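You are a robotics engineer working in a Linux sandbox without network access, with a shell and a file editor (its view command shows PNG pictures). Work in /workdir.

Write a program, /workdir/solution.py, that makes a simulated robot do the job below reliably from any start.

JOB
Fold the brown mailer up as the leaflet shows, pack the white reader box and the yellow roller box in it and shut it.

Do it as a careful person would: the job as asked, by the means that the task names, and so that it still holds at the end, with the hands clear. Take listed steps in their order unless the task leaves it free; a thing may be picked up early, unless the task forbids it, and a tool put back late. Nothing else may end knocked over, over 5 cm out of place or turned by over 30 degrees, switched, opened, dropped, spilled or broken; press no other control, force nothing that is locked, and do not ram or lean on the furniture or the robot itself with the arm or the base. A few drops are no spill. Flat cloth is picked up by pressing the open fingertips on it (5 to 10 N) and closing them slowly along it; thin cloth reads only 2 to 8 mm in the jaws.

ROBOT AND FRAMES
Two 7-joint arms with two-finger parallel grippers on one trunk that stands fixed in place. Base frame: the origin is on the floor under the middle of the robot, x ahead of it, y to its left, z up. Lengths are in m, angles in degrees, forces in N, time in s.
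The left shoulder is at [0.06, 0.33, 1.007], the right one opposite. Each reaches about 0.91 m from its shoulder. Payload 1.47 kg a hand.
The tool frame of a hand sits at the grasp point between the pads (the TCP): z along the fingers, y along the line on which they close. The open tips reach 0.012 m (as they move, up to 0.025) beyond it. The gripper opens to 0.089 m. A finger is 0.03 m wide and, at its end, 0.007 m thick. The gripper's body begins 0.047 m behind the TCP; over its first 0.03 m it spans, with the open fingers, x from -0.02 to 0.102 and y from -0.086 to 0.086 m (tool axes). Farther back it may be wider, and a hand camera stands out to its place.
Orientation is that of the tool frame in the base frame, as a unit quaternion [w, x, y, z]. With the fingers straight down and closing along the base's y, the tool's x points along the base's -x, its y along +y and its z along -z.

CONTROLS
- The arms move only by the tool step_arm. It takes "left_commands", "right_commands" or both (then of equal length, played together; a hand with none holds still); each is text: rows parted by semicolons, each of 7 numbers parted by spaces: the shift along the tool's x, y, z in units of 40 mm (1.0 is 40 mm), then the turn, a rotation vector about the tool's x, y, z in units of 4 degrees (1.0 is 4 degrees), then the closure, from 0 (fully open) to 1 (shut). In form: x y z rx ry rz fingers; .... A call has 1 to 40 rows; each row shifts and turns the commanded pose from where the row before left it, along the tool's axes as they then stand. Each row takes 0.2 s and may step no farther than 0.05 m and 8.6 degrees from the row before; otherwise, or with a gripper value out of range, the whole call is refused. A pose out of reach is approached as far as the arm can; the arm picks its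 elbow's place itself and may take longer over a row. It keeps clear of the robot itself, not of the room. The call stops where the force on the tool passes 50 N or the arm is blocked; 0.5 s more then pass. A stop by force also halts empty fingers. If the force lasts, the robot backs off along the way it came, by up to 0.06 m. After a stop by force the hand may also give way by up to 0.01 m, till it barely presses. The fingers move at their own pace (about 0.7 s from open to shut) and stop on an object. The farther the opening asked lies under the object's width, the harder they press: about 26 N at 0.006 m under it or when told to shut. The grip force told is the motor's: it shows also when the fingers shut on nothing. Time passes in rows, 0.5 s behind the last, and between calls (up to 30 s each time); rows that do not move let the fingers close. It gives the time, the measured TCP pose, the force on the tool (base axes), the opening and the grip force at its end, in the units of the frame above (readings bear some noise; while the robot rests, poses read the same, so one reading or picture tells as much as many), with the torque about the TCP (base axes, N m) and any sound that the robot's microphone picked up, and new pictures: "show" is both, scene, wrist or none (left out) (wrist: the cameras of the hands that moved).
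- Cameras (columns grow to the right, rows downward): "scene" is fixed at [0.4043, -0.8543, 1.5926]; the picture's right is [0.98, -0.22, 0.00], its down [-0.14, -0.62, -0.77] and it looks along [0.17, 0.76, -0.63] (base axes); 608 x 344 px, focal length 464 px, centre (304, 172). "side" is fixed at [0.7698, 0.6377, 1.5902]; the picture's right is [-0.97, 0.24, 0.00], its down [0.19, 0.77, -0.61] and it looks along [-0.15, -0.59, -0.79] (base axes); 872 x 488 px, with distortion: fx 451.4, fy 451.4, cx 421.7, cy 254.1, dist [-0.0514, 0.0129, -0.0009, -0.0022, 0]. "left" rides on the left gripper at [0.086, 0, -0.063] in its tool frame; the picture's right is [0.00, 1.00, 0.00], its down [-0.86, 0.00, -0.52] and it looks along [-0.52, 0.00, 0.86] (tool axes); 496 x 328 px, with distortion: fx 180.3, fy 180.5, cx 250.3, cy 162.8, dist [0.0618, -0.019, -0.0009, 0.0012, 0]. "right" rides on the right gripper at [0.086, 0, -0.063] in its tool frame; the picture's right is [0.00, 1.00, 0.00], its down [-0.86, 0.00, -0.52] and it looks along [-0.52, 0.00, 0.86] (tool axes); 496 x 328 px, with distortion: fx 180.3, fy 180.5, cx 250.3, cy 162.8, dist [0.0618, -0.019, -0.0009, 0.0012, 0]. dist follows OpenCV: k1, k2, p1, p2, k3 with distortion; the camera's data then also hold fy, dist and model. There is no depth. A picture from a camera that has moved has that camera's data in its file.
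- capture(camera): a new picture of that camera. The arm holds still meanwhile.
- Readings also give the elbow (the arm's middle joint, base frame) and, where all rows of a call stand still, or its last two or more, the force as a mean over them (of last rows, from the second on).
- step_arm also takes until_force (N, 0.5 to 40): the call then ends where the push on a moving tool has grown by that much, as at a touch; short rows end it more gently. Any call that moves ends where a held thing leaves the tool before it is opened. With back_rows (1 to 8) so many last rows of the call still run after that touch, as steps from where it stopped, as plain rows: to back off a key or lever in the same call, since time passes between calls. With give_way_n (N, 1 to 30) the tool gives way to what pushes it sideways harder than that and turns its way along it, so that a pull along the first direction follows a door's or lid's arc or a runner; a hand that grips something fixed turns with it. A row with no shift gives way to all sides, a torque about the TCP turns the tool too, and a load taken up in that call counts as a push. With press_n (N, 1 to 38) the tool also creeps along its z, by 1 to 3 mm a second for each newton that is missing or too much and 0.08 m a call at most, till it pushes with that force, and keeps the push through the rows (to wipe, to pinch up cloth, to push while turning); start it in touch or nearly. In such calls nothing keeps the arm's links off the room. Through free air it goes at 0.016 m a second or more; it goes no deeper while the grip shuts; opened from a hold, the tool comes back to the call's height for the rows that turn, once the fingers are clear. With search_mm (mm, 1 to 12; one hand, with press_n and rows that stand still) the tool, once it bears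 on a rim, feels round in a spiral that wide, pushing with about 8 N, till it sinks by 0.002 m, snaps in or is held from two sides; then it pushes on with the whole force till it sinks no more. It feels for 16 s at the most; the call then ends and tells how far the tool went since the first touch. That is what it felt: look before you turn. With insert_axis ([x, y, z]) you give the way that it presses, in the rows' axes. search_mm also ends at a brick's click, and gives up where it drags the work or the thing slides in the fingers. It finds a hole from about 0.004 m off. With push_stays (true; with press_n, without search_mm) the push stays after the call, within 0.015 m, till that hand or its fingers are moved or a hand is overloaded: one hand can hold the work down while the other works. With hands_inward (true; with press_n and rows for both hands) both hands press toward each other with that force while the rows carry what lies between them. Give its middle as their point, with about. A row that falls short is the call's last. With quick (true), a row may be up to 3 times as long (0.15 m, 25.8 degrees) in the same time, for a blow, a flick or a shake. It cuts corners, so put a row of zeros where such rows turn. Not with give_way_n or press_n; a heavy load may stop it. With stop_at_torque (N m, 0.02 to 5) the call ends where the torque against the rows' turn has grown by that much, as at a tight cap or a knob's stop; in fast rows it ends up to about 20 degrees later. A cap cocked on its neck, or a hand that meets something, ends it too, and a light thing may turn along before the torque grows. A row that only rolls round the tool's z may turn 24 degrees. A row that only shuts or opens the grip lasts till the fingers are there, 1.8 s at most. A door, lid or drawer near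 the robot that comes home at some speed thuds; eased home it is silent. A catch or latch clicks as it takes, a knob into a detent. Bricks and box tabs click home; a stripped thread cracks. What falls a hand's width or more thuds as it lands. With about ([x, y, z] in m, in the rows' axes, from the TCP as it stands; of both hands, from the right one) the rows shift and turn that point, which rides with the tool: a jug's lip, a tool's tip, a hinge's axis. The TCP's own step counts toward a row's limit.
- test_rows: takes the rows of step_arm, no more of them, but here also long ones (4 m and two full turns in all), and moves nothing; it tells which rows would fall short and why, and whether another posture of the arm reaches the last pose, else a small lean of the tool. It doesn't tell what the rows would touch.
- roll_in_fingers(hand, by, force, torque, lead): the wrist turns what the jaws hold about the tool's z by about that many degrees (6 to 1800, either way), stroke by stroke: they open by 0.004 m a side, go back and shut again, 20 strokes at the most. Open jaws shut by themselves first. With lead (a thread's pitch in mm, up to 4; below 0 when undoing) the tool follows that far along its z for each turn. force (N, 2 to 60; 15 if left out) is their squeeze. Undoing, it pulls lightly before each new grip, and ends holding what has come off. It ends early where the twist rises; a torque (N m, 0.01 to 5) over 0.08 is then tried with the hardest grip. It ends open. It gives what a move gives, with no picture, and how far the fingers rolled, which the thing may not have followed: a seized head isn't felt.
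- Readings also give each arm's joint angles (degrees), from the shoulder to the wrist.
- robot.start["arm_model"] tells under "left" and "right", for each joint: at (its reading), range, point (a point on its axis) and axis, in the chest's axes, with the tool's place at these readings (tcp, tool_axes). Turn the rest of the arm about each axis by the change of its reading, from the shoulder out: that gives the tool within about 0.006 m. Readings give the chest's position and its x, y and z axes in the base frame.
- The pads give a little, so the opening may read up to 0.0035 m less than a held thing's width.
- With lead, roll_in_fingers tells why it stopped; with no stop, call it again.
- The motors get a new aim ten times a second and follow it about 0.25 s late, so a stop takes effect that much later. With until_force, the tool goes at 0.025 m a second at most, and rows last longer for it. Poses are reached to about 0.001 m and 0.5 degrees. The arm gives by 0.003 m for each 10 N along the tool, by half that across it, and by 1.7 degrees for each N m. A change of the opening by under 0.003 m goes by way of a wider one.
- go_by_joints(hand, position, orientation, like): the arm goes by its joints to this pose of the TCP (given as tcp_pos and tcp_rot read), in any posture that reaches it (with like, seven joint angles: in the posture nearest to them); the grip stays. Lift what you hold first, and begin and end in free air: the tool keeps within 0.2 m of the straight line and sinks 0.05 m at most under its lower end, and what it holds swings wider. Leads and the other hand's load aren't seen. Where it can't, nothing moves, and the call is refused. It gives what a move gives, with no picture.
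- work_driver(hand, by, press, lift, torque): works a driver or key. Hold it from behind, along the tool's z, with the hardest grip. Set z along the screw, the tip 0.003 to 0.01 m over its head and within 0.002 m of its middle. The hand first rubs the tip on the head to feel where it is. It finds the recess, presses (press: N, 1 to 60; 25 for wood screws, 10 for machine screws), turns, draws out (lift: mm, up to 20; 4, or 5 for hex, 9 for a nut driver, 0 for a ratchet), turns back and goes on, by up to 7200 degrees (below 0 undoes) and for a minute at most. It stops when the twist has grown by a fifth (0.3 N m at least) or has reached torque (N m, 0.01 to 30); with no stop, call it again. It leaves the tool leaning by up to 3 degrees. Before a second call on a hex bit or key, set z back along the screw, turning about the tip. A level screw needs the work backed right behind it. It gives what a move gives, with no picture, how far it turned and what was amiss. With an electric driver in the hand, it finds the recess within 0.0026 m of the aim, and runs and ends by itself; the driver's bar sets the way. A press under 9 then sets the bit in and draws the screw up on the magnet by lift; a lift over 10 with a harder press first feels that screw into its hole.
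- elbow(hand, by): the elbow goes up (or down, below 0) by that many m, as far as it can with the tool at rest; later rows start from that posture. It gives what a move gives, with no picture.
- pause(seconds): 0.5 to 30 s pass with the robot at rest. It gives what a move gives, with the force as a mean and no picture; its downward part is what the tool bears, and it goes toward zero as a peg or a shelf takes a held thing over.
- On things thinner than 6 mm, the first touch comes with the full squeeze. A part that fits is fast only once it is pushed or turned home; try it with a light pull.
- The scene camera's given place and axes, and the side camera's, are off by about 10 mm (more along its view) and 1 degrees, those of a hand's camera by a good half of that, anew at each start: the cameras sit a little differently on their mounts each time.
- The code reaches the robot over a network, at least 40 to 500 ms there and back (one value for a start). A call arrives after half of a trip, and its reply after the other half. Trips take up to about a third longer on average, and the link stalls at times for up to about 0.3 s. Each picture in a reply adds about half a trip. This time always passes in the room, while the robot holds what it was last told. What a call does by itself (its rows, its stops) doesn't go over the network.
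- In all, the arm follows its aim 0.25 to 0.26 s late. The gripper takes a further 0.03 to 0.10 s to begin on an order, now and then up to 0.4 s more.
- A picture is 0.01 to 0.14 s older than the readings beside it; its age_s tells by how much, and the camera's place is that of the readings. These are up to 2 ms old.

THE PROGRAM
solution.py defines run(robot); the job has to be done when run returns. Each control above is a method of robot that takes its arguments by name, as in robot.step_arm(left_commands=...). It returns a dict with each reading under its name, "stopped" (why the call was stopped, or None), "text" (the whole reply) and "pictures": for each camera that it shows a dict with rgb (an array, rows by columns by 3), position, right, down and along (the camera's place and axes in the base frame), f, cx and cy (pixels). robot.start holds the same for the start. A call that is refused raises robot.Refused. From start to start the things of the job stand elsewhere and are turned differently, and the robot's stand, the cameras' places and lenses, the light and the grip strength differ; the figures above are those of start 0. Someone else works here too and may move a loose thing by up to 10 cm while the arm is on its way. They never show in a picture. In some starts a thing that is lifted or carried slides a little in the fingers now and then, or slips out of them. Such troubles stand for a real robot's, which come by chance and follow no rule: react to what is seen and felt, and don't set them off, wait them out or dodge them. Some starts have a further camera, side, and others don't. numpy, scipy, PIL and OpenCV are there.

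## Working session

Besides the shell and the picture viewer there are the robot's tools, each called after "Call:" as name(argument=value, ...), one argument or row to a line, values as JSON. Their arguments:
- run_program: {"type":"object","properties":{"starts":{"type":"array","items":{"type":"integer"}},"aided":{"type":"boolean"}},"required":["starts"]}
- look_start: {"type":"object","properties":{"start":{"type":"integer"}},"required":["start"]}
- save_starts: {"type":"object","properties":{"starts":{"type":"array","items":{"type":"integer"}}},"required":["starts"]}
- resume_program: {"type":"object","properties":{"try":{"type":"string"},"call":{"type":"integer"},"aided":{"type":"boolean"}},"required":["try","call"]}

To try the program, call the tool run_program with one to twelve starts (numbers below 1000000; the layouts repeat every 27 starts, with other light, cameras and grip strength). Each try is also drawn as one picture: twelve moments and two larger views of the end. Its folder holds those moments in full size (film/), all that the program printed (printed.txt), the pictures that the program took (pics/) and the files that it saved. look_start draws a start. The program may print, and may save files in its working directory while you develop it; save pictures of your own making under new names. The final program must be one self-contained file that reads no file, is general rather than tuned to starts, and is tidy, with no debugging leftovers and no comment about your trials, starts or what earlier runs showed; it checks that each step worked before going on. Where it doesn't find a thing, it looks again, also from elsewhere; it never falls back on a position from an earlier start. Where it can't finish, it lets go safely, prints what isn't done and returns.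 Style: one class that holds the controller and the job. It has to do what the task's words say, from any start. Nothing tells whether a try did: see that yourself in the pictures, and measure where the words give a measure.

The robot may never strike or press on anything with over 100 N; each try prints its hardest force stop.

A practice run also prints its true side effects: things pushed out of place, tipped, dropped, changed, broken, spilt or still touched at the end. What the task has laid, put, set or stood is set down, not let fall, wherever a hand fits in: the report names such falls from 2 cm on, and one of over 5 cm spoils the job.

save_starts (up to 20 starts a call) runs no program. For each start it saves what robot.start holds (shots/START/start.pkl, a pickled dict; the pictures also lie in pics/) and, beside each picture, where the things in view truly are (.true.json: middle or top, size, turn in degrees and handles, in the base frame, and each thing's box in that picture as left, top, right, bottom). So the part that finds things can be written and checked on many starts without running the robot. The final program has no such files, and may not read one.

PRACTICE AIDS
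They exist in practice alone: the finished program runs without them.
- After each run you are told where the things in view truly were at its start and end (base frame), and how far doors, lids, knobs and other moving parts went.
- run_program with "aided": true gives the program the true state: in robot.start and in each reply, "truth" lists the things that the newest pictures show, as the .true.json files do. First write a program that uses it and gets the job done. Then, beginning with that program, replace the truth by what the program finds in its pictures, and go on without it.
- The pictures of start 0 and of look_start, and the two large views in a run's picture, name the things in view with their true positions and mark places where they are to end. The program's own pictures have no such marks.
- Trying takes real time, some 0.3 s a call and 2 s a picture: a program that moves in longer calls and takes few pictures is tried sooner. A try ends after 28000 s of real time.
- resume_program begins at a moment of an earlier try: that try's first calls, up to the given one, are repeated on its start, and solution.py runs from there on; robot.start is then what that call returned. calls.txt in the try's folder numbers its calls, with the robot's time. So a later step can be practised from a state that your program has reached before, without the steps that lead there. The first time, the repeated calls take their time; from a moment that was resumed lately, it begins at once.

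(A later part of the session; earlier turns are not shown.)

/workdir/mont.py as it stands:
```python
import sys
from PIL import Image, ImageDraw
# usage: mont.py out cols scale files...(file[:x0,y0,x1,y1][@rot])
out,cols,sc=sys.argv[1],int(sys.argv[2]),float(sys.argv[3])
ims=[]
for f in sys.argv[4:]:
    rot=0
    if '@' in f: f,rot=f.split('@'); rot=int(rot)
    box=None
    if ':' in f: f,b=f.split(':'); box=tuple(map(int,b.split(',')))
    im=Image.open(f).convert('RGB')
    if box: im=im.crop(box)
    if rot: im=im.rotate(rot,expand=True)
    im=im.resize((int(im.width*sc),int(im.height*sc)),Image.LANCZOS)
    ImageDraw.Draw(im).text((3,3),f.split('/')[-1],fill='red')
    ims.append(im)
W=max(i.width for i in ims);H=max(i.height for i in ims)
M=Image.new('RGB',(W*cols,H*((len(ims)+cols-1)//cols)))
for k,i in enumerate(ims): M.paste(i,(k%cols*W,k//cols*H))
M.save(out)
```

Call:
run_program(
  starts=[27,32,53,39,41,42,43,45],
  aided=true,
)

```text
start 27: the program ran to its end; ended at 706 s after 347 calls; force stops 0; side effects: none; picture: runs/063_start27/film.png
truly, at the start (base frame, m): brown mailer middle [0.553, 0.097, 0.742], turned -75.0 degrees; white reader box middle [0.653, -0.307, 0.749], turned 39.0 degrees; brown mailer inside top [0.557, 0.098, 0.743], turned -75.0 degrees; yellow roller box middle [0.806, 0.377, 0.749], turned -85.0 degrees; brown mailer left inner wall middle [0.503, 0.287, 0.742], turned to -0.0 degrees (shut 90.0, open 0.0); brown mailer left wall top middle [0.511, 0.255, 0.742], turned to -0.0 degrees (shut 90.0, open 0.0); red keypad box middle [0.518, 0.384, 0.749], turned -108.0 degrees; brown mailer left front ear middle [0.439, 0.192, 0.742], turned to -0.0 degrees (shut 90.0, open 0.0); brown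 mailer left outer wall middle [0.52, 0.222, 0.742], turned to 0.0 degrees (shut 90.0, open 0.0); green display box middle [0.471, -0.212, 0.749], turned -115.0 degrees; brown mailer right front ear middle [0.5, -0.04, 0.742], turned to -0.0 degrees (shut 90.0, open 0.0); brown mailer left back ear middle [0.605, 0.235, 0.742], turned to -0.0 degrees (shut 90.0, open 0.0); brown mailer front wall middle [0.469, 0.075, 0.742], turned to -0.0 degrees (shut 90.0, open 0.0); spare printer module middle [0.634, 0.415, 0.756], turned -105.0 degrees; brown mailer right wall top middle [0.594, -0.06, 0.742], turned to -0.0 degrees (shut 90.0, open 0.0); brown mailer right outer wall middle [0.586, -0.027, 0.742], turned to 0.0 degrees (shut 90.0, open 0.0)
truly, at the end (base frame, m): brown mailer middle [0.466, 0.089, 0.741], turned -93.0 degrees; white reader box middle [0.467, 0.063, 0.752], turned -4.0 degrees; brown mailer inside top [0.47, 0.089, 0.743], turned -93.0 degrees; yellow roller box middle [0.472, 0.114, 0.752], turned 178.0 degrees; brown mailer right wall top middle [0.461, -0.006, 0.803], turned to 83.2 degrees (shut 90.0, open 0.0); brown mailer left wall top middle [0.47, 0.184, 0.803], turned to 81.6 degrees (shut 90.0, open 0.0); brown mailer right outer wall middle [0.461, -0.009, 0.772], turned to 89.6 degrees (shut 90.0, open 0.0); brown mailer right lid wing middle [0.462, 0.002, 0.778], turned to 89.0 degrees (shut 90.0, open 0.0); brown mailer right inner wall middle [0.461, -0.002, 0.773], turned to 96.1 degrees (shut 90.0, open 0.0); brown mailer right front ear middle [0.429, -0.004, 0.771], turned to 89.5 degrees (shut 90.0, open 0.0); brown mailer left outer wall middle [0.47, 0.188, 0.772], turned to 89.6 degrees (shut 90.0, open 0.0); brown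 mailer left front ear middle [0.438, 0.186, 0.771], turned to 89.5 degrees (shut 90.0, open 0.0); brown mailer left lid wing middle [0.47, 0.177, 0.778], turned to 89.0 degrees (shut 90.0, open 0.0); brown mailer left inner wall middle [0.47, 0.181, 0.774], turned to 97.7 degrees (shut 90.0, open 0.0); brown mailer right back ear middle [0.492, -0.007, 0.77], turned to 89.5 degrees (shut 90.0, open 0.0); brown mailer left back ear middle [0.501, 0.183, 0.77], turned to 89.5 degrees (shut 90.0, open 0.0)
truly, parts that move: brown mailer left inner wall turns from 90 (shut) to 0 (open) degrees: -0 at the start, -0 to 108.8 on the way, 97.7 at the end; brown mailer left wall top turns from 90 (shut) to 0 (open) degrees: -0 at the start, -0.1 to 99 on the way, 81.6 at the end; brown mailer left front ear turns from 90 (shut) to 0 (open) degrees: -0 at the start, -14.3 to 145.4 on the way, 89.5 at the end; brown mailer left outer wall turns from 90 (shut) to 0 (open) degrees: 0 at the start, -0.2 to 90.4 on the way, 89.6 at the end; brown mailer right front ear turns from 90 (shut) to 0 (open) degrees: -0 at the start, -14.3 to 149.2 on the way, 89.5 at the end; brown mailer left back ear turns from 90 (shut) to 0 (open) degrees: -0 at the start, -3.8 to 148.9 on the way, 89.5 at the end; brown mailer front wall turns from 90 (shut) to 0 (open) degrees: -0 at the start, -1.8 to 142.7 on the way, 89.1 at the end; brown mailer right wall top turns from 90 (shut) to 0 (open) degrees: -0 at the start, -0 to 98.7 on the way, 83.2 at the end
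The mailer is folded, packed and shut.

start 32: the program ran to its end; ended at 643 s after 343 calls; force stops 0; side effects: spares left side is still touched; spares left inner is still touched; picture: runs/063_start32/film.png
truly, at the start (base frame, m): brown mailer middle [0.505, 0.07, 0.742], turned 132.0 degrees; white reader box middle [0.675, -0.211, 0.749], turned -83.0 degrees; brown mailer inside top [0.502, 0.068, 0.743], turned 132.0 degrees; yellow roller box middle [0.659, 0.252, 0.749], turned 127.0 degrees; brown mailer right inner wall middle [0.374, 0.217, 0.742], turned to -0.0 degrees (shut 90.0, open 0.0); red keypad box middle [0.399, 0.324, 0.749], turned -106.0 degrees; brown mailer right wall top middle [0.396, 0.192, 0.742], turned to -0.0 degrees (shut 90.0, open 0.0); brown mailer right outer wall middle [0.419, 0.167, 0.742], turned to -0.0 degrees (shut 90.0, open 0.0); brown mailer right front ear middle [0.489, 0.217, 0.742], turned to -0.0 degrees (shut 90.0, open 0.0); brown mailer right back ear middle [0.361, 0.103, 0.742], turned to -0.0 degrees (shut 90.0, open 0.0); spare printer module middle [0.552, 0.366, 0.756], turned -102.0 degrees; brown mailer front wall middle [0.569, 0.128, 0.742], turned to -0.0 degrees (shut 90.0, open 0.0); brown mailer right lid wing middle [0.303, 0.037, 0.742], turned to -0.0 degrees (shut 90.0, open 0.0); brown mailer back wall middle [0.439, 0.012, 0.742], turned to -0.0 degrees (shut 90.0, open 0.0); blue battery middle [0.485, -0.307, 0.749], turned -76.0 degrees; brown mailer lid middle [0.376, -0.044, 0.742], turned to 0.0 degrees (shut 90.0, open 0.0)
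truly, at the end (base frame, m): brown mailer middle [0.472, 0.062, 0.741], turned -100.0 degrees; white reader box middle [0.47, 0.033, 0.752], turned -10.0 degrees; brown mailer inside top [0.476, 0.061, 0.743], turned -100.0 degrees; yellow roller box middle [0.479, 0.086, 0.752], turned 170.0 degrees; brown mailer left wall top middle [0.488, 0.155, 0.803], turned to 82.0 degrees (shut 90.0, open 0.0); brown mailer left front ear middle [0.457, 0.161, 0.771], turned to 89.5 degrees (shut 90.0, open 0.0); brown mailer left inner wall middle [0.488, 0.152, 0.773], turned to 98.4 degrees (shut 90.0, open 0.0); brown mailer left outer wall middle [0.489, 0.159, 0.772], turned to 89.9 degrees (shut 90.0, open 0.0); brown mailer left back ear middle [0.521, 0.15, 0.772], turned to 89.5 degrees (shut 90.0, open 0.0); brown mailer front wall middle [0.416, 0.072, 0.772], turned to 89.7 degrees (shut 90.0, open 0.0); brown mailer left lid wing middle [0.553, 0.159, 0.858], turned to 0.6 degrees (shut 90.0, open 0.0); brown mailer back wall middle [0.529, 0.052, 0.772], turned to 87.4 degrees (shut 90.0, open 0.0); brown mailer lid middle [0.534, 0.051, 0.857], turned to -1.4 degrees (shut 90.0, open 0.0); brown mailer right lid wing middle [0.516, -0.057, 0.858], turned to -3.8 degrees (shut 90.0, open 0.0); brown mailer tuck flap middle [0.516, 0.054, 0.927], turned to 59.2 degrees (shut 90.0, open 0.0); red keypad box middle [0.399, 0.324, 0.749], turned -106.0 degrees
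truly, parts that move: brown mailer right inner wall turns from 90 (shut) to 0 (open) degrees: -0 at the start, -0 to 109.2 on the way, 96.4 at the end; brown mailer right wall top turns from 90 (shut) to 0 (open) degrees: -0 at the start, -0 to 99.1 on the way, 82.9 at the end; brown mailer right outer wall turns from 90 (shut) to 0 (open) degrees: -0 at the start, -0 to 90.9 on the way, 89.6 at the end; brown mailer right front ear turns from 90 (shut) to 0 (open) degrees: -0 at the start, -13.5 to 148.6 on the way, 89.5 at the end; brown mailer right back ear turns from 90 (shut) to 0 (open) degrees: -0 at the start, -4.5 to 145.7 on the way, 89.5 at the end; brown mailer front wall turns from 90 (shut) to 0 (open) degrees: -0 at the start, -0 to 142.4 on the way, 89.7 at the end; brown mailer right lid wing turns from 90 (shut) to 0 (open) degrees: -0 at the start, -16.7 to 0.2 on the way, -3.8 at the end; brown mailer back wall turns from 90 (shut) to 0 (open) degrees: -0 at the start, -0.1 to 139.4 on the way, 87.4 at the end
Trying to fold the tuck flap: the tuck flap stands at only 20 degrees
Trying to fold the tuck flap: the tuck flap stands at only 25 degrees
Trying to fold the tuck flap: the tuck flap stands at only 26 degrees
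quit at 642.9

start 53: the program ran to its end; ended at 587 s after 330 calls; force stops 0; side effects: none; picture: runs/063_start53/film.png
truly, at the start (base frame, m): brown mailer middle [0.578, 0.095, 0.741], turned -93.0 degrees; white reader box middle [0.742, -0.184, 0.749], turned 39.0 degrees; brown mailer inside top [0.582, 0.095, 0.743], turned -93.0 degrees; yellow roller box middle [0.778, 0.443, 0.749], turned 89.0 degrees
truly, at the end (base frame, m): brown mailer middle [0.513, 0.099, 0.741], turned -96.0 degrees; white reader box middle [0.508, 0.07, 0.752], turned -6.0 degrees; brown mailer inside top [0.517, 0.099, 0.743], turned -96.0 degrees; yellow roller box middle [0.517, 0.126, 0.752], turned -4.0 degrees; brown mailer right wall top middle [0.502, 0.005, 0.803], turned to 82.2 degrees (shut 90.0, open 0.0); brown mailer left wall top middle [0.523, 0.194, 0.803], turned to 81.7 degrees (shut 90.0, open 0.0); brown mailer right outer wall middle [0.502, 0.001, 0.772], turned to 89.6 degrees (shut 90.0, open 0.0); brown mailer right lid wing middle [0.504, 0.012, 0.778], turned to 89.0 degrees (shut 90.0, open 0.0); brown mailer right inner wall middle [0.503, 0.008, 0.773], turned to 97.1 degrees (shut 90.0, open 0.0); brown mailer right front ear middle [0.47, 0.008, 0.771], turned to 89.5 degrees (shut 90.0, open 0.0); brown mailer right back ear middle [0.533, 0.001, 0.77], turned to 89.5 degrees (shut 90.0, open 0.0); brown mailer left front ear middle [0.491, 0.197, 0.771], turned to 89.5 degrees (shut 90.0, open 0.0); brown mailer left outer wall middle [0.523, 0.197, 0.772], turned to 89.6 degrees (shut 90.0, open 0.0); brown mailer left lid wing middle [0.523, 0.186, 0.778], turned to 89.0 degrees (shut 90.0, open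 0.0); brown mailer left inner wall middle [0.523, 0.19, 0.773], turned to 97.6 degrees (shut 90.0, open 0.0); brown mailer left back ear middle [0.554, 0.191, 0.77], turned to 89.5 degrees (shut 90.0, open 0.0)
truly, parts that move: brown mailer right inner wall turns from 90 (shut) to 0 (open) degrees: 0 at the start, 0 to 109.6 on the way, 97.1 at the end; brown mailer right wall top turns from 90 (shut) to 0 (open) degrees: 0 at the start, 0 to 98.9 on the way, 82.2 at the end; brown mailer right front ear turns from 90 (shut) to 0 (open) degrees: -0 at the start, -13.8 to 146.7 on the way, 89.5 at the end; brown mailer right outer wall turns from 90 (shut) to 0 (open) degrees: -0 at the start, -0 to 90.8 on the way, 89.6 at the end; brown mailer right back ear turns from 90 (shut) to 0 (open) degrees: 0 at the start, -4.7 to 148.1 on the way, 89.5 at the end; brown mailer front wall turns from 90 (shut) to 0 (open) degrees: 0 at the start, -1.3 to 142.5 on the way, 89.1 at the end; brown mailer right lid wing turns from 90 (shut) to 0 (open) degrees: 0 at the start, -16.8 to 155.7 on the way, 89 at the end; brown mailer left front ear turns from 90 (shut) to 0 (open) degrees: -0 at the start, -13.8 to 148.3 on the way, 89.5 at the end
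The mailer is folded, packed and shut.

start 39: the program ran to its end; ended at 701 s after 357 calls; force stops 0; side effects: none; picture: runs/063_start39/film.png
truly, at the start (base frame, m): brown mailer middle [0.496, 0.009, 0.741], turned -115.0 degrees; white reader box middle [0.755, -0.285, 0.749], turned -19.0 degrees; brown mailer inside top [0.5, 0.007, 0.743], turned -115.0 degrees; yellow roller box middle [0.657, 0.246, 0.749], turned -92.0 degrees; cover sheet middle [0.56, 0.62, 0.776], turned 0.0 degrees; sheet rest middle [0.56, 0.62, 0.757], turned 0.0 degrees; short divider middle [0.43, 0.92, 0.756], turned -90.0 degrees; short divider middle [0.46, 0.92, 0.756], turned -90.0 degrees; short divider middle [0.4, 0.92, 0.756], turned -90.0 degrees; divider rack middle [0.445, 0.92, 0.746], turned -90.0 degrees; spare printer module middle [0.583, 0.362, 0.756], turned -71.0 degrees
truly, at the end (base frame, m): brown mailer middle [0.473, 0.037, 0.741], turned -98.0 degrees; white reader box middle [0.471, 0.009, 0.752], turned -9.0 degrees; brown mailer inside top [0.477, 0.036, 0.743], turned -98.0 degrees; yellow roller box middle [0.475, 0.064, 0.752], turned 172.0 degrees; brown mailer right wall top middle [0.459, -0.057, 0.803], turned to 82.8 degrees (shut 90.0, open 0.0); brown mailer left wall top middle [0.487, 0.131, 0.803], turned to 83.7 degrees (shut 90.0, open 0.0); brown mailer right outer wall middle [0.458, -0.06, 0.772], turned to 89.6 degrees (shut 90.0, open 0.0); brown mailer right lid wing middle [0.46, -0.049, 0.778], turned to 89.0 degrees (shut 90.0, open 0.0); brown mailer left front ear middle [0.455, 0.136, 0.771], turned to 89.5 degrees (shut 90.0, open 0.0); brown mailer right inner wall middle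 [0.459, -0.053, 0.773], turned to 96.5 degrees (shut 90.0, open 0.0); brown mailer left outer wall middle [0.487, 0.135, 0.772], turned to 89.6 degrees (shut 90.0, open 0.0); brown mailer left lid wing middle [0.486, 0.123, 0.778], turned to 89.0 degrees (shut 90.0, open 0.0); brown mailer right back ear middle [0.489, -0.062, 0.77], turned to 89.5 degrees (shut 90.0, open 0.0); brown mailer left inner wall middle [0.486, 0.127, 0.773], turned to 95.6 degrees (shut 90.0, open 0.0); brown mailer right front ear middle [0.427, -0.052, 0.771], turned to 89.5 degrees (shut 90.0, open 0.0); red keypad box middle [0.401, 0.274, 0.749], turned -94.0 degrees
truly, parts that move: brown mailer right wall top turns from 90 (shut) to 0 (open) degrees: 0 at the start, 0 to 98.8 on the way, 82.8 at the end; brown mailer right inner wall turns from 90 (shut) to 0 (open) degrees: 0 at the start, 0 to 109.2 on the way, 96.5 at the end; brown mailer right back ear turns from 90 (shut) to 0 (open) degrees: 0 at the start, -3.8 to 147.5 on the way, 89.5 at the end; brown mailer right outer wall turns from 90 (shut) to 0 (open) degrees: -0 at the start, -0 to 90.6 on the way, 89.6 at the end; brown mailer right lid wing turns from 90 (shut) to 0 (open) degrees: 0 at the start, -15.9 to 157.1 on the way, 89 at the end; brown mailer right front ear turns from 90 (shut) to 0 (open) degrees: -0 at the start, -16.4 to 145.5 on the way, 89.5 at the end; brown mailer left front ear turns from 90 (shut) to 0 (open) degrees: -0 at the start, -16.4 to 146.9 on the way, 89.5 at the end; brown mailer left outer wall turns from 90 (shut) to 0 (open) degrees: -0 at the start, -0.1 to 90.5 on the way, 89.6 at the end
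The mailer is folded, packed and shut.

start 41: the program ran to its end; ended at 307 s after 160 calls; force stops 0; side effects: none; picture: runs/063_start41/film.png
truly, at the start (base frame, m): brown mailer middle [0.469, -0.015, 0.741], turned -110.0 degrees; white reader box middle [0.589, -0.269, 0.749], turned -141.0 degrees; brown mailer inside top [0.472, -0.016, 0.743], turned -110.0 degrees; yellow roller box middle [0.705, 0.291, 0.749], turned -120.0 degrees; brown mailer right inner wall middle [0.403, -0.2, 0.741], turned to 0.0 degrees (shut 90.0, open 0.0); brown mailer right wall top middle [0.414, -0.168, 0.741], turned to 0.0 degrees (shut 90.0, open 0.0); brown mailer right outer wall middle [0.425, -0.136, 0.741], turned to -0.0 degrees (shut 90.0, open 0.0); green display box middle [0.433, -0.33, 0.749], turned -118.0 degrees; brown mailer right back ear middle [0.509, -0.157, 0.741], turned to 0.0 degrees (shut 90.0, open 0.0); cover sheet middle [0.56, 0.57, 0.776], turned 0.0 degrees; brown mailer right front ear middle [0.348, -0.099, 0.741], turned to -0.0 degrees (shut 90.0, open 0.0); sheet rest middle [0.56, 0.57, 0.757], turned 0.0 degrees; brown mailer right lid wing middle [0.595, -0.176, 0.741], turned to 0.0 degrees (shut 90.0, open 0.0); brown mailer back wall middle [0.551, -0.044, 0.741], turned to -0.0 degrees (shut 90.0, open 0.0); blue battery middle [0.585, -0.372, 0.749], turned -95.0 degrees; brown mailer front wall middle [0.387, 0.014, 0.741], turned to 0.0 degrees (shut 90.0, open 0.0)
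truly, at the end (base frame, m): brown mailer middle [0.469, -0.015, 0.741], turned -110.0 degrees; white reader box middle [0.589, -0.269, 0.749], turned -141.0 degrees; brown mailer inside top [0.472, -0.016, 0.743], turned -110.0 degrees; yellow roller box middle [0.705, 0.291, 0.749], turned -120.0 degrees; brown mailer back wall middle [0.551, -0.044, 0.741], turned to -0.0 degrees (shut 90.0, open 0.0); brown mailer right back ear middle [0.509, -0.157, 0.741], turned to 0.0 degrees (shut 90.0, open 0.0); brown mailer right lid wing middle [0.595, -0.176, 0.741], turned to 0.0 degrees (shut 90.0, open 0.0); green display box middle [0.433, -0.33, 0.749], turned -118.0 degrees; brown mailer right inner wall middle [0.403, -0.2, 0.741], turned to 0.0 degrees (shut 90.0, open 0.0); brown mailer left back ear middle [0.589, 0.069, 0.741], turned to 0.0 degrees (shut 90.0, open 0.0); brown mailer right wall top middle [0.414, -0.168, 0.741], turned to 0.0 degrees (shut 90.0, open 0.0); brown mailer left outer wall middle [0.512, 0.107, 0.741], turned to -0.0 degrees (shut 90.0, open 0.0); brown mailer front wall middle [0.387, 0.014, 0.741], turned to 0.0 degrees (shut 90.0, open 0.0); brown mailer right outer wall middle [0.425, -0.136, 0.741], turned to -0.0 degrees (shut 90.0, open 0.0); brown mailer lid middle [0.631, -0.073, 0.741], turned to -0.0 degrees (shut 90.0, open 0.0); brown mailer left wall top middle [0.523, 0.139, 0.741], turned to 0.0 degrees (shut 90.0, open 0.0)
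truly, parts that move: brown mailer right inner wall turns from 90 (shut) to 0 (open) degrees: 0 at the start, 0 to 0 on the way, 0 at the end; brown mailer right wall top turns from 90 (shut) to 0 (open) degrees: 0 at the start, 0 to 0 on the way, 0 at the end; brown mailer right outer wall turns from 90 (shut) to 0 (open) degrees: -0 at the start, -0 to -0 on the way, -0 at the end; brown mailer right back ear turns from 90 (shut) to 0 (open) degrees: 0 at the start, 0 to 0 on the way, 0 at the end; brown mailer right front ear turns from 90 (shut) to 0 (open) degrees: -0 at the start, -0 to -0 on the way, -0 at the end; brown mailer right lid wing turns from 90 (shut) to 0 (open) degrees: 0 at the start, 0 to 0 on the way, 0 at the end; brown mailer back wall turns from 90 (shut) to 0 (open) degrees: -0 at the start, -0 to -0 on the way, -0 at the end; brown mailer front wall turns from 90 (shut) to 0 (open) degrees: 0 at the start, 0 to 0 on the way, 0 at the end
Trying to place the blank: no flat blank is in sight
Trying to place the blank: no flat blank is in sight
Trying to place the blank: no flat blank is in sight
quit at 306.1

start 42: the program ran to its end; ended at 651 s after 334 calls; force stops 0; side effects: none; picture: runs/063_start42/film.png
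truly, at the start (base frame, m): brown mailer middle [0.482, 0.138, 0.741], turned -88.0 degrees; white reader box middle [0.618, -0.132, 0.749], turned -2.0 degrees; brown mailer inside top [0.486, 0.138, 0.743], turned -88.0 degrees; yellow roller box middle [0.704, 0.342, 0.749], turned -111.0 degrees; brown mailer left front ear middle [0.391, 0.254, 0.741], turned to -0.0 degrees (shut 90.0, open 0.0); brown mailer left outer wall middle [0.476, 0.267, 0.741], turned to -0.0 degrees (shut 90.0, open 0.0); brown mailer left wall top middle [0.475, 0.301, 0.741], turned to 0.0 degrees (shut 90.0, open 0.0); brown mailer left inner wall middle [0.473, 0.334, 0.741], turned to 0.0 degrees (shut 90.0, open 0.0); brown mailer front wall middle [0.395, 0.134, 0.741], turned to 0.0 degrees (shut 90.0, open 0.0); red keypad box middle [0.375, 0.412, 0.749], turned -101.0 degrees; spare printer module middle [0.486, 0.434, 0.756], turned -91.0 degrees; brown mailer left back ear middle [0.562, 0.262, 0.741], turned to 0.0 degrees (shut 90.0, open 0.0); brown mailer back wall middle [0.569, 0.142, 0.741], turned to -0.0 degrees (shut 90.0, open 0.0); brown mailer right front ear middle [0.401, 0.015, 0.741], turned to -0.0 degrees (shut 90.0, open 0.0); brown mailer left lid wing middle [0.65, 0.255, 0.741], turned to 0.0 degrees (shut 90.0, open 0.0); brown mailer right outer wall middle [0.487, 0.009, 0.741], turned to -0.0 degrees (shut 90.0, open 0.0)
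truly, at the end (base frame, m): brown mailer middle [0.45, 0.071, 0.741], turned -94.0 degrees; white reader box middle [0.452, 0.042, 0.752], turned -4.0 degrees; brown mailer inside top [0.454, 0.071, 0.743], turned -94.0 degrees; yellow roller box middle [0.461, 0.095, 0.752], turned 176.0 degrees; brown mailer right wall top middle [0.443, -0.024, 0.803], turned to 82.4 degrees (shut 90.0, open 0.0); brown mailer left wall top middle [0.456, 0.166, 0.803], turned to 81.8 degrees (shut 90.0, open 0.0); brown mailer right outer wall middle [0.443, -0.027, 0.772], turned to 89.6 degrees (shut 90.0, open 0.0); brown mailer right lid wing middle [0.444, -0.016, 0.778], turned to 89.0 degrees (shut 90.0, open 0.0); brown mailer right inner wall middle [0.444, -0.02, 0.773], turned to 96.8 degrees (shut 90.0, open 0.0); brown mailer right front ear middle [0.411, -0.022, 0.771], turned to 89.5 degrees (shut 90.0, open 0.0); brown mailer left front ear middle [0.424, 0.168, 0.771], turned to 89.5 degrees (shut 90.0, open 0.0); brown mailer left outer wall middle [0.456, 0.169, 0.772], turned to 89.6 degrees (shut 90.0, open 0.0); brown mailer left lid wing middle [0.456, 0.158, 0.778], turned to 89.0 degrees (shut 90.0, open 0.0); brown mailer left inner wall middle [0.456, 0.162, 0.773], turned to 97.5 degrees (shut 90.0, open 0.0); brown mailer right back ear middle [0.474, -0.026, 0.77], turned to 89.5 degrees (shut 90.0, open 0.0); brown mailer left back ear middle [0.487, 0.164, 0.77], turned to 89.5 degrees (shut 90.0, open 0.0)
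truly, parts that move: brown mailer left front ear turns from 90 (shut) to 0 (open) degrees: -0 at the start, -11.1 to 148.4 on the way, 89.5 at the end; brown mailer left outer wall turns from 90 (shut) to 0 (open) degrees: -0 at the start, -0 to 90.4 on the way, 89.6 at the end; brown mailer left wall top turns from 90 (shut) to 0 (open) degrees: 0 at the start, -0.1 to 99.2 on the way, 81.8 at the end; brown mailer left inner wall turns from 90 (shut) to 0 (open) degrees: 0 at the start, 0 to 109.5 on the way, 97.5 at the end; brown mailer front wall turns from 90 (shut) to 0 (open) degrees: 0 at the start, 0 to 141.1 on the way, 88.4 at the end; brown mailer left back ear turns from 90 (shut) to 0 (open) degrees: 0 at the start, -4.6 to 148.9 on the way, 89.5 at the end; brown mailer back wall turns from 90 (shut) to 0 (open) degrees: -0 at the start, -0.1 to 139.4 on the way, 91.3 at the end; brown mailer right front ear turns from 90 (shut) to 0 (open) degrees: -0 at the start, -11.1 to 147.4 on the way, 89.5 at the end
The mailer is folded, packed and shut.

start 43: the program ran to its end; ended at 605 s after 339 calls; force stops 0; side effects: none; picture: runs/063_start43/film.png
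truly, at the start (base frame, m): brown mailer middle [0.45, -0.04, 0.741], turned -103.0 degrees; white reader box middle [0.631, -0.291, 0.749], turned 25.0 degrees; brown mailer inside top [0.454, -0.041, 0.743], turned -103.0 degrees; yellow roller box middle [0.653, 0.212, 0.749], turned -100.0 degrees; brown mailer left front ear middle [0.393, 0.096, 0.741], turned to -0.0 degrees (shut 90.0, open 0.0); brown mailer left outer wall middle [0.478, 0.086, 0.741], turned to -0.0 degrees (shut 90.0, open 0.0); brown mailer left wall top middle [0.486, 0.119, 0.741], turned to 0.0 degrees (shut 90.0, open 0.0); brown mailer front wall middle [0.366, -0.021, 0.741], turned to 0.0 degrees (shut 90.0, open 0.0); brown mailer left inner wall middle [0.493, 0.151, 0.741], turned to 0.0 degrees (shut 90.0, open 0.0); brown mailer left back ear middle [0.56, 0.058, 0.741], turned to 0.0 degrees (shut 90.0, open 0.0); red keypad box middle [0.418, 0.31, 0.749], turned -65.0 degrees; brown mailer back wall middle [0.535, -0.059, 0.741], turned to -0.0 degrees (shut 90.0, open 0.0); green display box middle [0.471, -0.347, 0.749], turned -57.0 degrees; brown mailer right front ear middle [0.341, -0.139, 0.741], turned to -0.0 degrees (shut 90.0, open 0.0); spare printer module middle [0.554, 0.304, 0.756], turned -80.0 degrees; brown mailer right outer wall middle [0.422, -0.166, 0.741], turned to -0.0 degrees (shut 90.0, open 0.0)
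truly, at the end (base frame, m): brown mailer middle [0.45, -0.031, 0.741], turned -92.0 degrees; white reader box middle [0.451, -0.059, 0.752], turned -2.0 degrees; brown mailer inside top [0.454, -0.031, 0.743], turned -92.0 degrees; yellow roller box middle [0.456, -0.007, 0.752], turned 178.0 degrees; brown mailer right wall top middle [0.446, -0.126, 0.802], turned to 91.2 degrees (shut 90.0, open 0.0); brown mailer left wall top middle [0.453, 0.065, 0.802], turned to 92.3 degrees (shut 90.0, open 0.0); brown mailer right outer wall middle [0.446, -0.129, 0.772], turned to 89.5 degrees (shut 90.0, open 0.0); brown mailer right lid wing middle [0.447, -0.118, 0.778], turned to 89.0 degrees (shut 90.0, open 0.0); brown mailer right front ear middle [0.414, -0.124, 0.771], turned to 89.5 degrees (shut 90.0, open 0.0); brown mailer left front ear middle [0.421, 0.066, 0.771], turned to 89.5 degrees (shut 90.0, open 0.0); brown mailer right inner wall middle [0.446, -0.122, 0.772], turned to 88.1 degrees (shut 90.0, open 0.0); brown mailer left outer wall middle [0.453, 0.068, 0.772], turned to 89.6 degrees (shut 90.0, open 0.0); brown mailer left lid wing middle [0.453, 0.057, 0.778], turned to 89.0 degrees (shut 90.0, open 0.0); brown mailer left inner wall middle [0.453, 0.061, 0.772], turned to 87.0 degrees (shut 90.0, open 0.0); brown mailer right back ear middle [0.477, -0.127, 0.77], turned to 89.5 degrees (shut 90.0, open 0.0); brown mailer left back ear middle [0.484, 0.063, 0.77], turned to 89.5 degrees (shut 90.0, open 0.0)
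truly, parts that move: brown mailer left front ear turns from 90 (shut) to 0 (open) degrees: -0 at the start, -17.4 to 147.8 on the way, 89.5 at the end; brown mailer left outer wall turns from 90 (shut) to 0 (open) degrees: -0 at the start, -0.4 to 90.6 on the way, 89.6 at the end; brown mailer left wall top turns from 90 (shut) to 0 (open) degrees: 0 at the start, -0.2 to 99.1 on the way, 92.3 at the end; brown mailer front wall turns from 90 (shut) to 0 (open) degrees: 0 at the start, 0 to 144 on the way, 89.1 at the end; brown mailer left inner wall turns from 90 (shut) to 0 (open) degrees: 0 at the start, 0 to 109.4 on the way, 87 at the end; brown mailer left back ear turns from 90 (shut) to 0 (open) degrees: 0 at the start, -4.4 to 148.1 on the way, 89.5 at the end; brown mailer back wall turns from 90 (shut) to 0 (open) degrees: -0 at the start, -0 to 139.3 on the way, 91.3 at the end; brown mailer right front ear turns from 90 (shut) to 0 (open) degrees: -0 at the start, -17.4 to 147.5 on the way, 89.5 at the end
The mailer is folded, packed and shut.

start 45: the program ran to its end; ended at 641 s after 345 calls; force stops 0; side effects: spares left side is still touched; spares left inner is still touched; picture: runs/063_start45/film.png
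truly, at the start (base frame, m): brown mailer middle [0.461, 0.033, 0.741], turned -118.0 degrees; white reader box middle [0.71, -0.218, 0.749], turned 77.0 degrees; brown mailer inside top [0.465, 0.032, 0.743], turned -118.0 degrees; yellow roller box middle [0.74, 0.22, 0.749], turned 11.0 degrees; cover sheet middle [0.56, 0.62, 0.776], turned 0.0 degrees; sheet rest middle [0.56, 0.62, 0.757], turned 0.0 degrees; short divider middle [0.4, 0.92, 0.756], turned -90.0 degrees; short divider middle [0.43, 0.92, 0.756], turned -90.0 degrees; spare printer module middle [0.56, 0.376, 0.756], turned -57.0 degrees; short divider middle [0.46, 0.92, 0.756], turned -90.0 degrees; divider rack middle [0.445, 0.92, 0.746], turned -90.0 degrees
truly, at the end (base frame, m): brown mailer middle [0.506, 0.052, 0.742], turned -100.0 degrees; white reader box middle [0.503, 0.021, 0.752], turned -10.0 degrees; brown mailer inside top [0.51, 0.051, 0.743], turned -100.0 degrees; yellow roller box middle [0.513, 0.075, 0.752], turned -9.0 degrees; brown mailer left wall top middle [0.523, 0.145, 0.803], turned to 82.4 degrees (shut 90.0, open 0.0); brown mailer left front ear middle [0.492, 0.151, 0.771], turned to 89.5 degrees (shut 90.0, open 0.0); brown mailer left inner wall middle [0.523, 0.142, 0.773], turned to 98.0 degrees (shut 90.0, open 0.0); brown mailer left outer wall middle [0.524, 0.149, 0.772], turned to 89.7 degrees (shut 90.0, open 0.0); brown mailer left back ear middle [0.555, 0.14, 0.772], turned to 89.5 degrees (shut 90.0, open 0.0); brown mailer front wall middle [0.451, 0.062, 0.772], turned to 90.2 degrees (shut 90.0, open 0.0); brown mailer left lid wing middle [0.587, 0.149, 0.858], turned to 0.5 degrees (shut 90.0, open 0.0); brown mailer back wall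 middle [0.563, 0.042, 0.772], turned to 87.6 degrees (shut 90.0, open 0.0); brown mailer lid middle [0.568, 0.041, 0.858], turned to -1.4 degrees (shut 90.0, open 0.0); brown mailer right lid wing middle [0.55, -0.067, 0.858], turned to -2.1 degrees (shut 90.0, open 0.0); red keypad box middle [0.442, 0.291, 0.749], turned -72.0 degrees; brown mailer tuck flap middle [0.55, 0.044, 0.928], turned to 58.8 degrees (shut 90.0, open 0.0)
truly, parts that move: brown mailer right back ear turns from 90 (shut) to 0 (open) degrees: 0 at the start, -4.3 to 147 on the way, 89.5 at the end; brown mailer right lid wing turns from 90 (shut) to 0 (open) degrees: 0 at the start, -15.2 to 0.4 on the way, -2.1 at the end; brown mailer right wall top turns from 90 (shut) to 0 (open) degrees: 0 at the start, 0 to 99.1 on the way, 91.6 at the end; brown mailer right inner wall turns from 90 (shut) to 0 (open) degrees: 0 at the start, 0 to 109.8 on the way, 87.7 at the end; brown mailer right outer wall turns from 90 (shut) to 0 (open) degrees: -0 at the start, -0 to 90.4 on the way, 89.5 at the end; brown mailer back wall turns from 90 (shut) to 0 (open) degrees: -0 at the start, -0.1 to 139.3 on the way, 87.6 at the end; brown mailer lid turns from 90 (shut) to 0 (open) degrees: -0 at the start, -1.4 to 1.8 on the way, -1.4 at the end; brown mailer right front ear turns from 90 (shut) to 0 (open) degrees: -0 at the start, -13.9 to 146.5 on the way, 89.5 at the end
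Trying to fold the tuck flap: the tuck flap stands at only 20 degrees
Trying to fold the tuck flap: the tuck flap stands at only 23 degrees
Trying to fold the tuck flap: the tuck flap stands at only 25 degrees
quit at 640.1
```

```bash
cd /workdir; cat src/20_vision.py src/30_search.py
```

```text
    # ---------------------------------------------------------------- pictures

    def view(self, camera, picture):
        """A picture with its camera's data, sorted by colour into card, bench and the rest."""
        red, green, blue = cv2.split(cv2.GaussianBlur(picture['rgb'].astype(np.float32), (0, 0), 0.6))
        light = red + green + blue + 15
        warmth, greenness = (red - blue) / light, (green - (red + blue) / 2) / light
        card = (warmth > 0.06) & (warmth < 0.32) & (np.abs(greenness) < 0.045)
        hue = (blue - green) / np.maximum(green - red, 1)
        bench = (green - red > 0.06 * light) & (np.abs(hue - 0.2) < 0.7) & (light > 100)
        bench &= np.abs(hue - np.median(np.r_[hue[bench], 0.2])) < 0.12 + 0.03 * light / np.maximum(green - red, 1)
        window = np.ones((5, 5), np.uint8)
        return dict(
            camera=camera, rgb=picture['rgb'], card=card, bench=bench, dark=light < 130,
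            white=(np.abs(warmth) < 0.06) & (np.abs(greenness) < 0.03) & (light > 220),
            yellow=(warmth > 0.12) & (greenness > 0.045),
            level=red - blue - (cv2.dilate(red - blue, window) + cv2.erode(red - blue, window)) / 2,
            position=np.array(picture['position']) * 1000,
            axes=np.column_stack([picture['right'], picture['down'], picture['along']]),
            focal=np.array([picture['f'], picture.get('fy', picture['f'])]),
            centre=np.array([picture['cx'], picture['cy']]), dist=picture.get('dist', np.zeros(5)))

    def shots(self, *sides):
        """New views from the cameras of these hands."""
        return [self.view(HAND[side], self.robot.capture(camera=HAND[side])['pictures'][HAND[side]])
                for side in sides]

    def project(self, view, points, mount=None):
        """Pixels of points of the robot's frame, allowing for how the camera really sits on its mount."""
        mount = self.mount[view['camera']] if mount is None else mount
        local = ((points - view['position']) @ view['axes'] - mount[:3])
        local = local @ Rotation.from_rotvec(mount[3:], degrees=True).as_matrix()
        flat = local[..., :2] / np.maximum(local[..., 2:], np.linalg.norm(local[..., :2], axis=-1)[..., None] / 1.9)
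        x, y = flat[..., 0], flat[..., 1]
        k1, k2, p1, p2, k3 = view['dist']
        square = x * x + y * y
        radial = 1 + square * (k1 + square * (k2 + square * k3))
        bent = np.stack([x * radial + 2 * p1 * x * y + p2 * (square + 2 * x * x),
                         y * radial + 2 * p2 * x * y + p1 * (square + 2 * y * y)], -1)
        return bent * view['focal'] + view['centre']

    @staticmethod
    def sample(image, pixels, outside=0.0):
        pixels = np.asarray(pixels, np.float32)
        table = pixels.reshape(len(pixels), -1, 2)
        values = cv2.remap(image.astype(np.float32), table[..., 0], table[..., 1], cv2.INTER_LINEAR,
                           borderMode=cv2.BORDER_CONSTANT, borderValue=outside)
        return values.reshape(pixels.shape[:-1])

    # ---------------------------------------------------------------- the card model

    def state(self):
        return dict(self.angle, x=self.origin[0], y=self.origin[1], yaw=self.yaw)

    def adopt(self, state):
        self.angle = {name: float(state[name]) for name in PANELS}
        self.set_frame((state['x'], state['y']), state['yaw'])

    @staticmethod
    def placed(state):
        """For each panel, the turn and the shift that take it from the flat blank into the robot's frame."""
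        frames = {}
        for name, (parent, crease, (out_u, out_v), _) in PANELS.items():
            turn, shift = frames[parent] if parent else (yawed(state['yaw']), np.array([state['x'], state['y'], BENCH]))
            fold, pivot = rotation((out_v, -out_u, 0), state[name]), np.array([*crease, CARD / 2])
            frames[name] = turn @ fold, shift + turn @ (pivot - fold @ pivot)
        return frames

    def rims(self, state):
        """Points along the rims of all panels, the rims' directions, and the panels' normals."""
        frames = self.placed(state)
        parts = [(RIMS[name][0] @ turn.T + shift, RIMS[name][1] @ turn.T,
                  np.broadcast_to(turn[:, 2], RIMS[name][0].shape)) for name, (turn, shift) in frames.items()]
        return [np.vstack(part) for part in zip(*parts)]

    def silhouette(self, view, state, swell=1):
        points, _, normals = self.rims(state)
        mask = np.zeros(view['card'].shape, np.uint8)
        ends = np.cumsum([len(RIMS[name][0]) for name in PANELS])[:-1]
        for face in (-CARD / 2, CARD / 2):
            for outline in np.split(self.project(view, points + face * normals), ends):
                cv2.fillPoly(mask, [np.int32(np.round(outline * 8))], 1, shift=3)
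        return cv2.dilate(mask, np.ones((swell, swell), np.uint8))

    def overlap(self, views, state):
        """How much card, less how much bench, the model covers."""
        total = 0
        for view in views:
            mask = self.silhouette(view, state) > 0
            total += 1.2 * view['card'][mask].sum() - 0.8 * view['bench'][mask].sum() - 0.2 * mask.sum()
        return total

    def match_outline(self, view, state, reach):
        """Pair points of the model's outline with the nearest border of the card in a view.

        Gives the points' numbers, faces, outward directions, partners and weights, and how many showed at all."""
        points, tangents, normals = self.rims(state)
        pixels = self.project(view, points)
        along = self.project(view, points + tangents) - pixels
        scale = np.linalg.norm(along, axis=1) + 1e-9
        outward = np.c_[along[:, 1], -along[:, 0]] / scale[:, None]
        lift = ((self.project(view, points + normals * CARD / 2) - pixels) * outward).sum(1)
        steps = np.abs(lift)[:, None, None] + np.array([1.6, 3.2])[:, None]
        mask = self.silhouette(view, state)
        ahead, behind = (self.sample(mask, pixels[:, None] + way * steps * outward[:, None], 0.5).mean(1)
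                         for way in (1, -1))
        index = np.flatnonzero((np.minimum(ahead, behind) < 0.05) & (np.maximum(ahead, behind) > 0.95))
        if not len(index):
            return None
        way = np.sign(behind - ahead)[index]
        outward, face = outward[index] * way[:, None], np.sign(lift[index] * way) * CARD / 2
        pixels = pixels[index] + outward * np.abs(lift[index])[:, None]

        limit = np.maximum(reach * view['focal'][0] / np.linalg.norm(points[index] - view['position'], axis=1), 2)
        span = np.ceil(min(limit.max(), 25)) + 2
        offsets = np.arange(-span, span + 0.1, 0.5)
        probes = pixels[:, None] + offsets[:, None] * outward[:, None]
        level, card, bench, dark = (self.sample(view[name], probes, outside) for name, outside in
                                    (('level', 0), ('card', 0), ('bench', 0), ('dark', 1)))
        before, after = level[:, 4:-5], level[:, 5:-4]
        border = (before > 0) & (after <= 0) & (card[:, :-9] > 0.5) & (card[:, 9:] < 0.5)
        weight = border * np.where(bench[:, 9:] > 0.5, 1.0, np.where(dark[:, 9:] > 0.3, 0.0, 0.25))
        place = offsets[4:-5] + 0.5 * before / np.where(border, before - after, 1)
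        merit = weight * np.maximum(1 - 0.8 * np.abs(place) / limit[:, None], 0) * (np.abs(place) < limit[:, None])
        best = np.arange(len(index)), merit.argmax(1)
        hit = merit[best] > 0
        middle = len(offsets) // 2
        showing = ((card + bench)[:, [middle - 5, middle + 5]] > 0.5).all(1) | hit
        partners = pixels + place[best][:, None] * outward
        weight = weight[best] * np.minimum(4 * scale[index], 2) / 2
        return index[hit], face[hit], outward[hit], partners[hit], weight[hit], showing.sum()

    def fit(self, views, state, spread, calibrate=False, reaches=(12, 8, 5, 3, 2, 2)):
        """Refine the values named in spread, which says how far off each may be, till the outlines agree.

        Gives the new state and the share of the visible outline that agrees with it."""
        state, prior, names = dict(state), state, list(spread)
        cameras = sorted({view['camera'] for view in views}) if calibrate else []
        sigma = np.r_[list(spread.values()), [6, 6, 6, 0.7, 0.7, 0.7] * len(cameras)]
        for reach in reaches:
            offset = np.concatenate([[state[name] - prior[name] for name in names]]
                                    + [self.mount[camera] for camera in cameras])
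            normal, gradient = np.diag(sigma ** -2.0), -offset / sigma ** 2
            models = [self.rims(state)] + [self.rims(dict(state, **{name: state[name] + 0.1})) for name in names]
            agreeing, showing = 0, 1
            for view in views:
                pairs = self.match_outline(view, state, reach)
                if pairs is None or not len(pairs[0]):
                    continue
                index, face, outward, partners, weight, shown = pairs
                points = [model[0][index] + face[:, None] * model[2][index] for model in models]
                pixels = self.project(view, points[0])
                moved = [self.project(view, other) for other in points[1:]]
                for camera in cameras:
                    moved += [self.project(view, points[0], self.mount[camera] + step)
                              if camera == view['camera'] else pixels for step in 0.1 * np.eye(6)]
                jacobian = ((np.array(moved) - pixels) * outward).sum(2).T / 0.1
                error = ((partners - pixels) * outward).sum(1)
                pixel = np.linalg.norm(points[0] - view['position'], axis=1) / view['focal'][0]
                noise = np.hypot(0.5, 0.5 / pixel)
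                weight = weight / (1 + (error / (noise * reach / 2)) ** 2) / noise ** 2 / 6
                normal = normal + jacobian.T @ (jacobian * weight[:, None])
                gradient = gradient + jacobian.T @ (weight * error)
                agreeing, showing = agreeing + (np.abs(error) < 2.5 * noise).sum(), showing + shown
            change = np.linalg.solve(normal, gradient)
            for name, step in zip(names, change):
                state[name] += step
            for camera, step in zip(cameras, change[len(names):].reshape(-1, 6)):
                self.mount[camera] = self.mount[camera] + step
        return state, agreeing / showing

    def find_blank(self, views):
        """Place and yaw at which the flat blank's shape best matches the card seen on the bench."""
        grid = self.bench_grid(6, CARD)
        evidence = sum(self.sample(view['card'] * 1.0 - view['bench'], self.project(view, grid)) for view in views)
        evidence = np.pad(np.clip(evidence, -1, 1), 50).astype(np.float32)
        best = (0, None)
        for yaw in range(-180, 180, 4):
            shape = np.zeros((101, 101), np.uint8)
            for panel in PANELS.values():
                corners = np.array(panel[3]) @ yawed(yaw)[:2, :2].T / 6 + 50
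                cv2.fillPoly(shape, [np.int32(np.round(corners[:, ::-1]))], 1)
            template = 2.0 * shape - cv2.dilate(shape, np.ones((7, 7), np.uint8))
            score = cv2.matchTemplate(evidence, template.astype(np.float32), cv2.TM_CCORR) / shape.sum()
            cell = np.unravel_index(score.argmax(), score.shape)
            if score[cell] > best[0]:
                best = score[cell], dict({name: 0.0 for name in PANELS}, x=grid[cell][0], y=grid[cell][1], yaw=yaw)
        return best[1] if best[0] > 0.75 else None

    @staticmethod
    def bench_grid(cell, height=0.0):
        x, y = np.meshgrid(np.arange(*AREA[0], cell), np.arange(*AREA[1], cell), indexing='ij')
        return np.stack([x, y, np.full(x.shape, BENCH + height)], -1)

    @staticmethod
    def ascend(merit, pose, steps, turning):
        """Shift and turn a pose (x, y and yaw) for as long as its merit grows, in ever smaller steps."""
        best = merit(pose)
        for step in steps:
            for _ in range(8):
                trials = pose + step * np.vstack([np.eye(3), -np.eye(3)]) * (1, 1, turning)
                merits = [merit(trial) for trial in trials]
                if max(merits) <= best:
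                    break
                best, pose = max(merits), trials[int(np.argmax(merits))]
        return pose

    def climb(self, views, state):
        """The state with the place at which the model covers the most card."""
        def moved(pose):
            return dict(state, x=pose[0], y=pose[1], yaw=pose[2])

        start = np.array([state['x'], state['y'], state['yaw']])
        return moved(self.ascend(lambda pose: self.overlap(views, moved(pose)), start, (48, 24, 12, 6), 0.25))

    def guesses(self, views, expected, folded):
        """States from which a fit may begin, the likeliest first."""
        for search in (False, True):
            state = self.climb(views, expected) if search else expected
            for name in folded:
                state = max((dict(state, **{name: angle}) for angle in np.arange(0, 121, 6)),
                            key=lambda trial: self.overlap(views, trial) - 4 * abs(trial[name] - expected[name]))
            yield state
            for name in folded:
                for step in (-7, 7):
                    yield dict(state, **{name: state[name] + step})
            if folded and not search:
                yield expected

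    def look(self, *folded):
        """Find the mailer again from where the hands are, and measure the named panels. Tells whether it has moved."""
        views, expected = self.shots(RIGHT, LEFT), self.state()
        spread = {name: 8 if name in folded else 0.1 if name == 'base' else 2 for name in PANELS}
        spread.update(x=8, y=8, yaw=3)
        best, state = 0.45, None
        for guess in self.guesses(views, expected, folded):
            fitted, quality = self.fit(views, guess, spread)
            merit = quality - min(0.004 * sum(abs(fitted[name] - expected[name]) for name in folded), 0.1)
            if merit > best + 0.02:
                best, state = merit, fitted
            if best > 0.82:
                break
        if state is None:
            raise RuntimeError('the mailer does not look as it should')
        self.adopt(state)
        shift = np.hypot(state['x'] - expected['x'], state['y'] - expected['y'])
        return shift > 5 or abs(state['yaw'] - expected['yaw']) > 2.5

    def check(self, **least):
        """Measure panels, named with underscores, and make sure that each is folded at least so far."""
        least = {name.replace('_', ' '): angle for name, angle in least.items()}
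        self.look(*least)
        for name, angle in least.items():
            if self.angle[name] < angle:
                raise RuntimeError('the %s stands at only %.0f degrees' % (name, self.angle[name]))

    def survey(self):
        """Look at the bench from four sides. Finds the flat blank, and by it how the cameras sit on their mounts."""
        for middle, rise in (((450, 0), 0), ((480, 0), 50), ((450, 120), 30), ((450, -120), 30)):
            self.set_frame(middle, -90)
            views = []
            for u, v, z, camera in ((170, 20, 300, -90), (170, 120, 300, -180), (130, 60, 250, 90), (110, 60, 190, 0)):
                stations = {side: self.at((u, v, z + rise), downward(camera), side=side) for side in HAND}
                if views:
                    self.move({side: [station] for side, station in stations.items()})
                else:
                    for side, station in stations.items():
                        self.swing(side, station)
                views += self.shots(RIGHT, LEFT)
            self.mount = {hand: np.zeros(6) for hand in HAND.values()}
            state = self.find_blank(views)
            if state:
                state, quality = self.fit(views, state, dict(x=30, y=30, yaw=10), True, (20, 14, 10, 6, 4, 3, 2, 2))
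                if quality > 0.88:
                    self.adopt(state)
                    return views
        raise RuntimeError('no flat blank is in sight')

    def bare(self, view):
        """Pixels that show the bench or the mailer."""
        return view['bench'] | view['card'] & (self.silhouette(view, self.state(), 5) > 0)

    def clear_ground(self, views, grid):
        """Where some view shows bench or mailer, so that nothing stands there."""
        return np.max([self.sample(self.bare(view), self.project(view, grid)) for view in views], 0)

    def find_box(self, name, views):
        """Middle, yaw and size, as it lies, of one of the things to pack, or None."""
        colour, share, (length, width, height) = (GOODS[name][key] for key in ('colour', 'share', 'size'))
        best, box = GOODS[name]['match'], None
        for size, handicap in (((length, width, height), 0), ((length, height, width), 0.1)):
            grid = self.bench_grid(2, size[2] / 2)
            clear = self.clear_ground(views, grid)
            own, pale, lit, dark = np.sum([[self.sample(mask, self.project(view, grid)) for mask in (
                view[colour], view[colour] | view['white'], ~view['dark'], view['dark'])] for view in views], 0)
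            own, pale = np.array([own / share, pale / 0.7]) / np.maximum(lit + 0.5 * dark, 0.5)
            for yaw in range(0, 180, 5):
                core, near, far = (self.rectangle(np.array(size[:2]) + margin, yaw) for margin in (0, 4, 20))
                core, ring = core / core.sum(), (far - near) / (far - near).sum()
                likeness = np.minimum(cv2.filter2D(own, -1, core), cv2.filter2D(pale, -1, core))
                score = cv2.filter2D(clear, -1, ring - core) + np.minimum(likeness, 1)
                cell = np.unravel_index(score.argmax(), score.shape)
                if score[cell] - handicap > best:
                    best, box = score[cell] - handicap, dict(middle=grid[cell], yaw=yaw, size=size)
        return box and self.fit_box(views, colour, box)

    def fit_box(self, views, colour, box):
        """Shift and turn a box till its silhouettes cover the most of its colour and the least of the ground."""
        corners = (np.mgrid[:2, :2, :2].reshape(3, -1).T - 0.5) * box['size']
        evidence = [np.where(view[colour], 1, np.where(self.bare(view), -1, 0.5 * view['white'])) for view in views]

        def cover(pose):
            total = 0
            for view, weights in zip(views, evidence):
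                pixels = self.project(view, (*pose[:2], box['middle'][2]) + corners @ yawed(pose[2]).T)
                mask = np.zeros(weights.shape, np.uint8)
                cv2.fillConvexPoly(mask, cv2.convexHull(np.int32(pixels * 8)), 1, shift=3)
                total += weights[mask > 0].sum()
            return total

        x, y, yaw = self.ascend(cover, np.array([*box['middle'][:2], box['yaw']]), (4, 2, 1), 1)
        return dict(box, middle=np.array([x, y, box['middle'][2]]), yaw=yaw)

    @staticmethod
    def rectangle(size, yaw):
        """A turned rectangle on a grid of 2 mm."""
        cells = np.moveaxis(np.mgrid[-60:61:2, -60:61:2], 0, -1) @ yawed(yaw)[:2, :2]
        return np.clip((size / 2 - np.abs(cells)) / 2 + 0.5, 0, 1).prod(-1).astype(np.float32)
```

```bash
cd /workdir && ls runs/063_start41/pics | head -20 | tr '\n' ' '; python mont.py /tmp/m.png 3 0.8 $(ls runs/063_start41/pics/*.png | sed -n 1,9p)
```

```text
000_left.json 000_left.png 000_right.json 000_right.png 000_scene.json 000_scene.png 000_side.json 000_side.png 004_right.json 004_right.png 005_left.json 005_left.png 007_right.json 007_right.png 008_left.json 008_left.png 011_right.json 011_right.png 012_left.json 012_left.png 
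```

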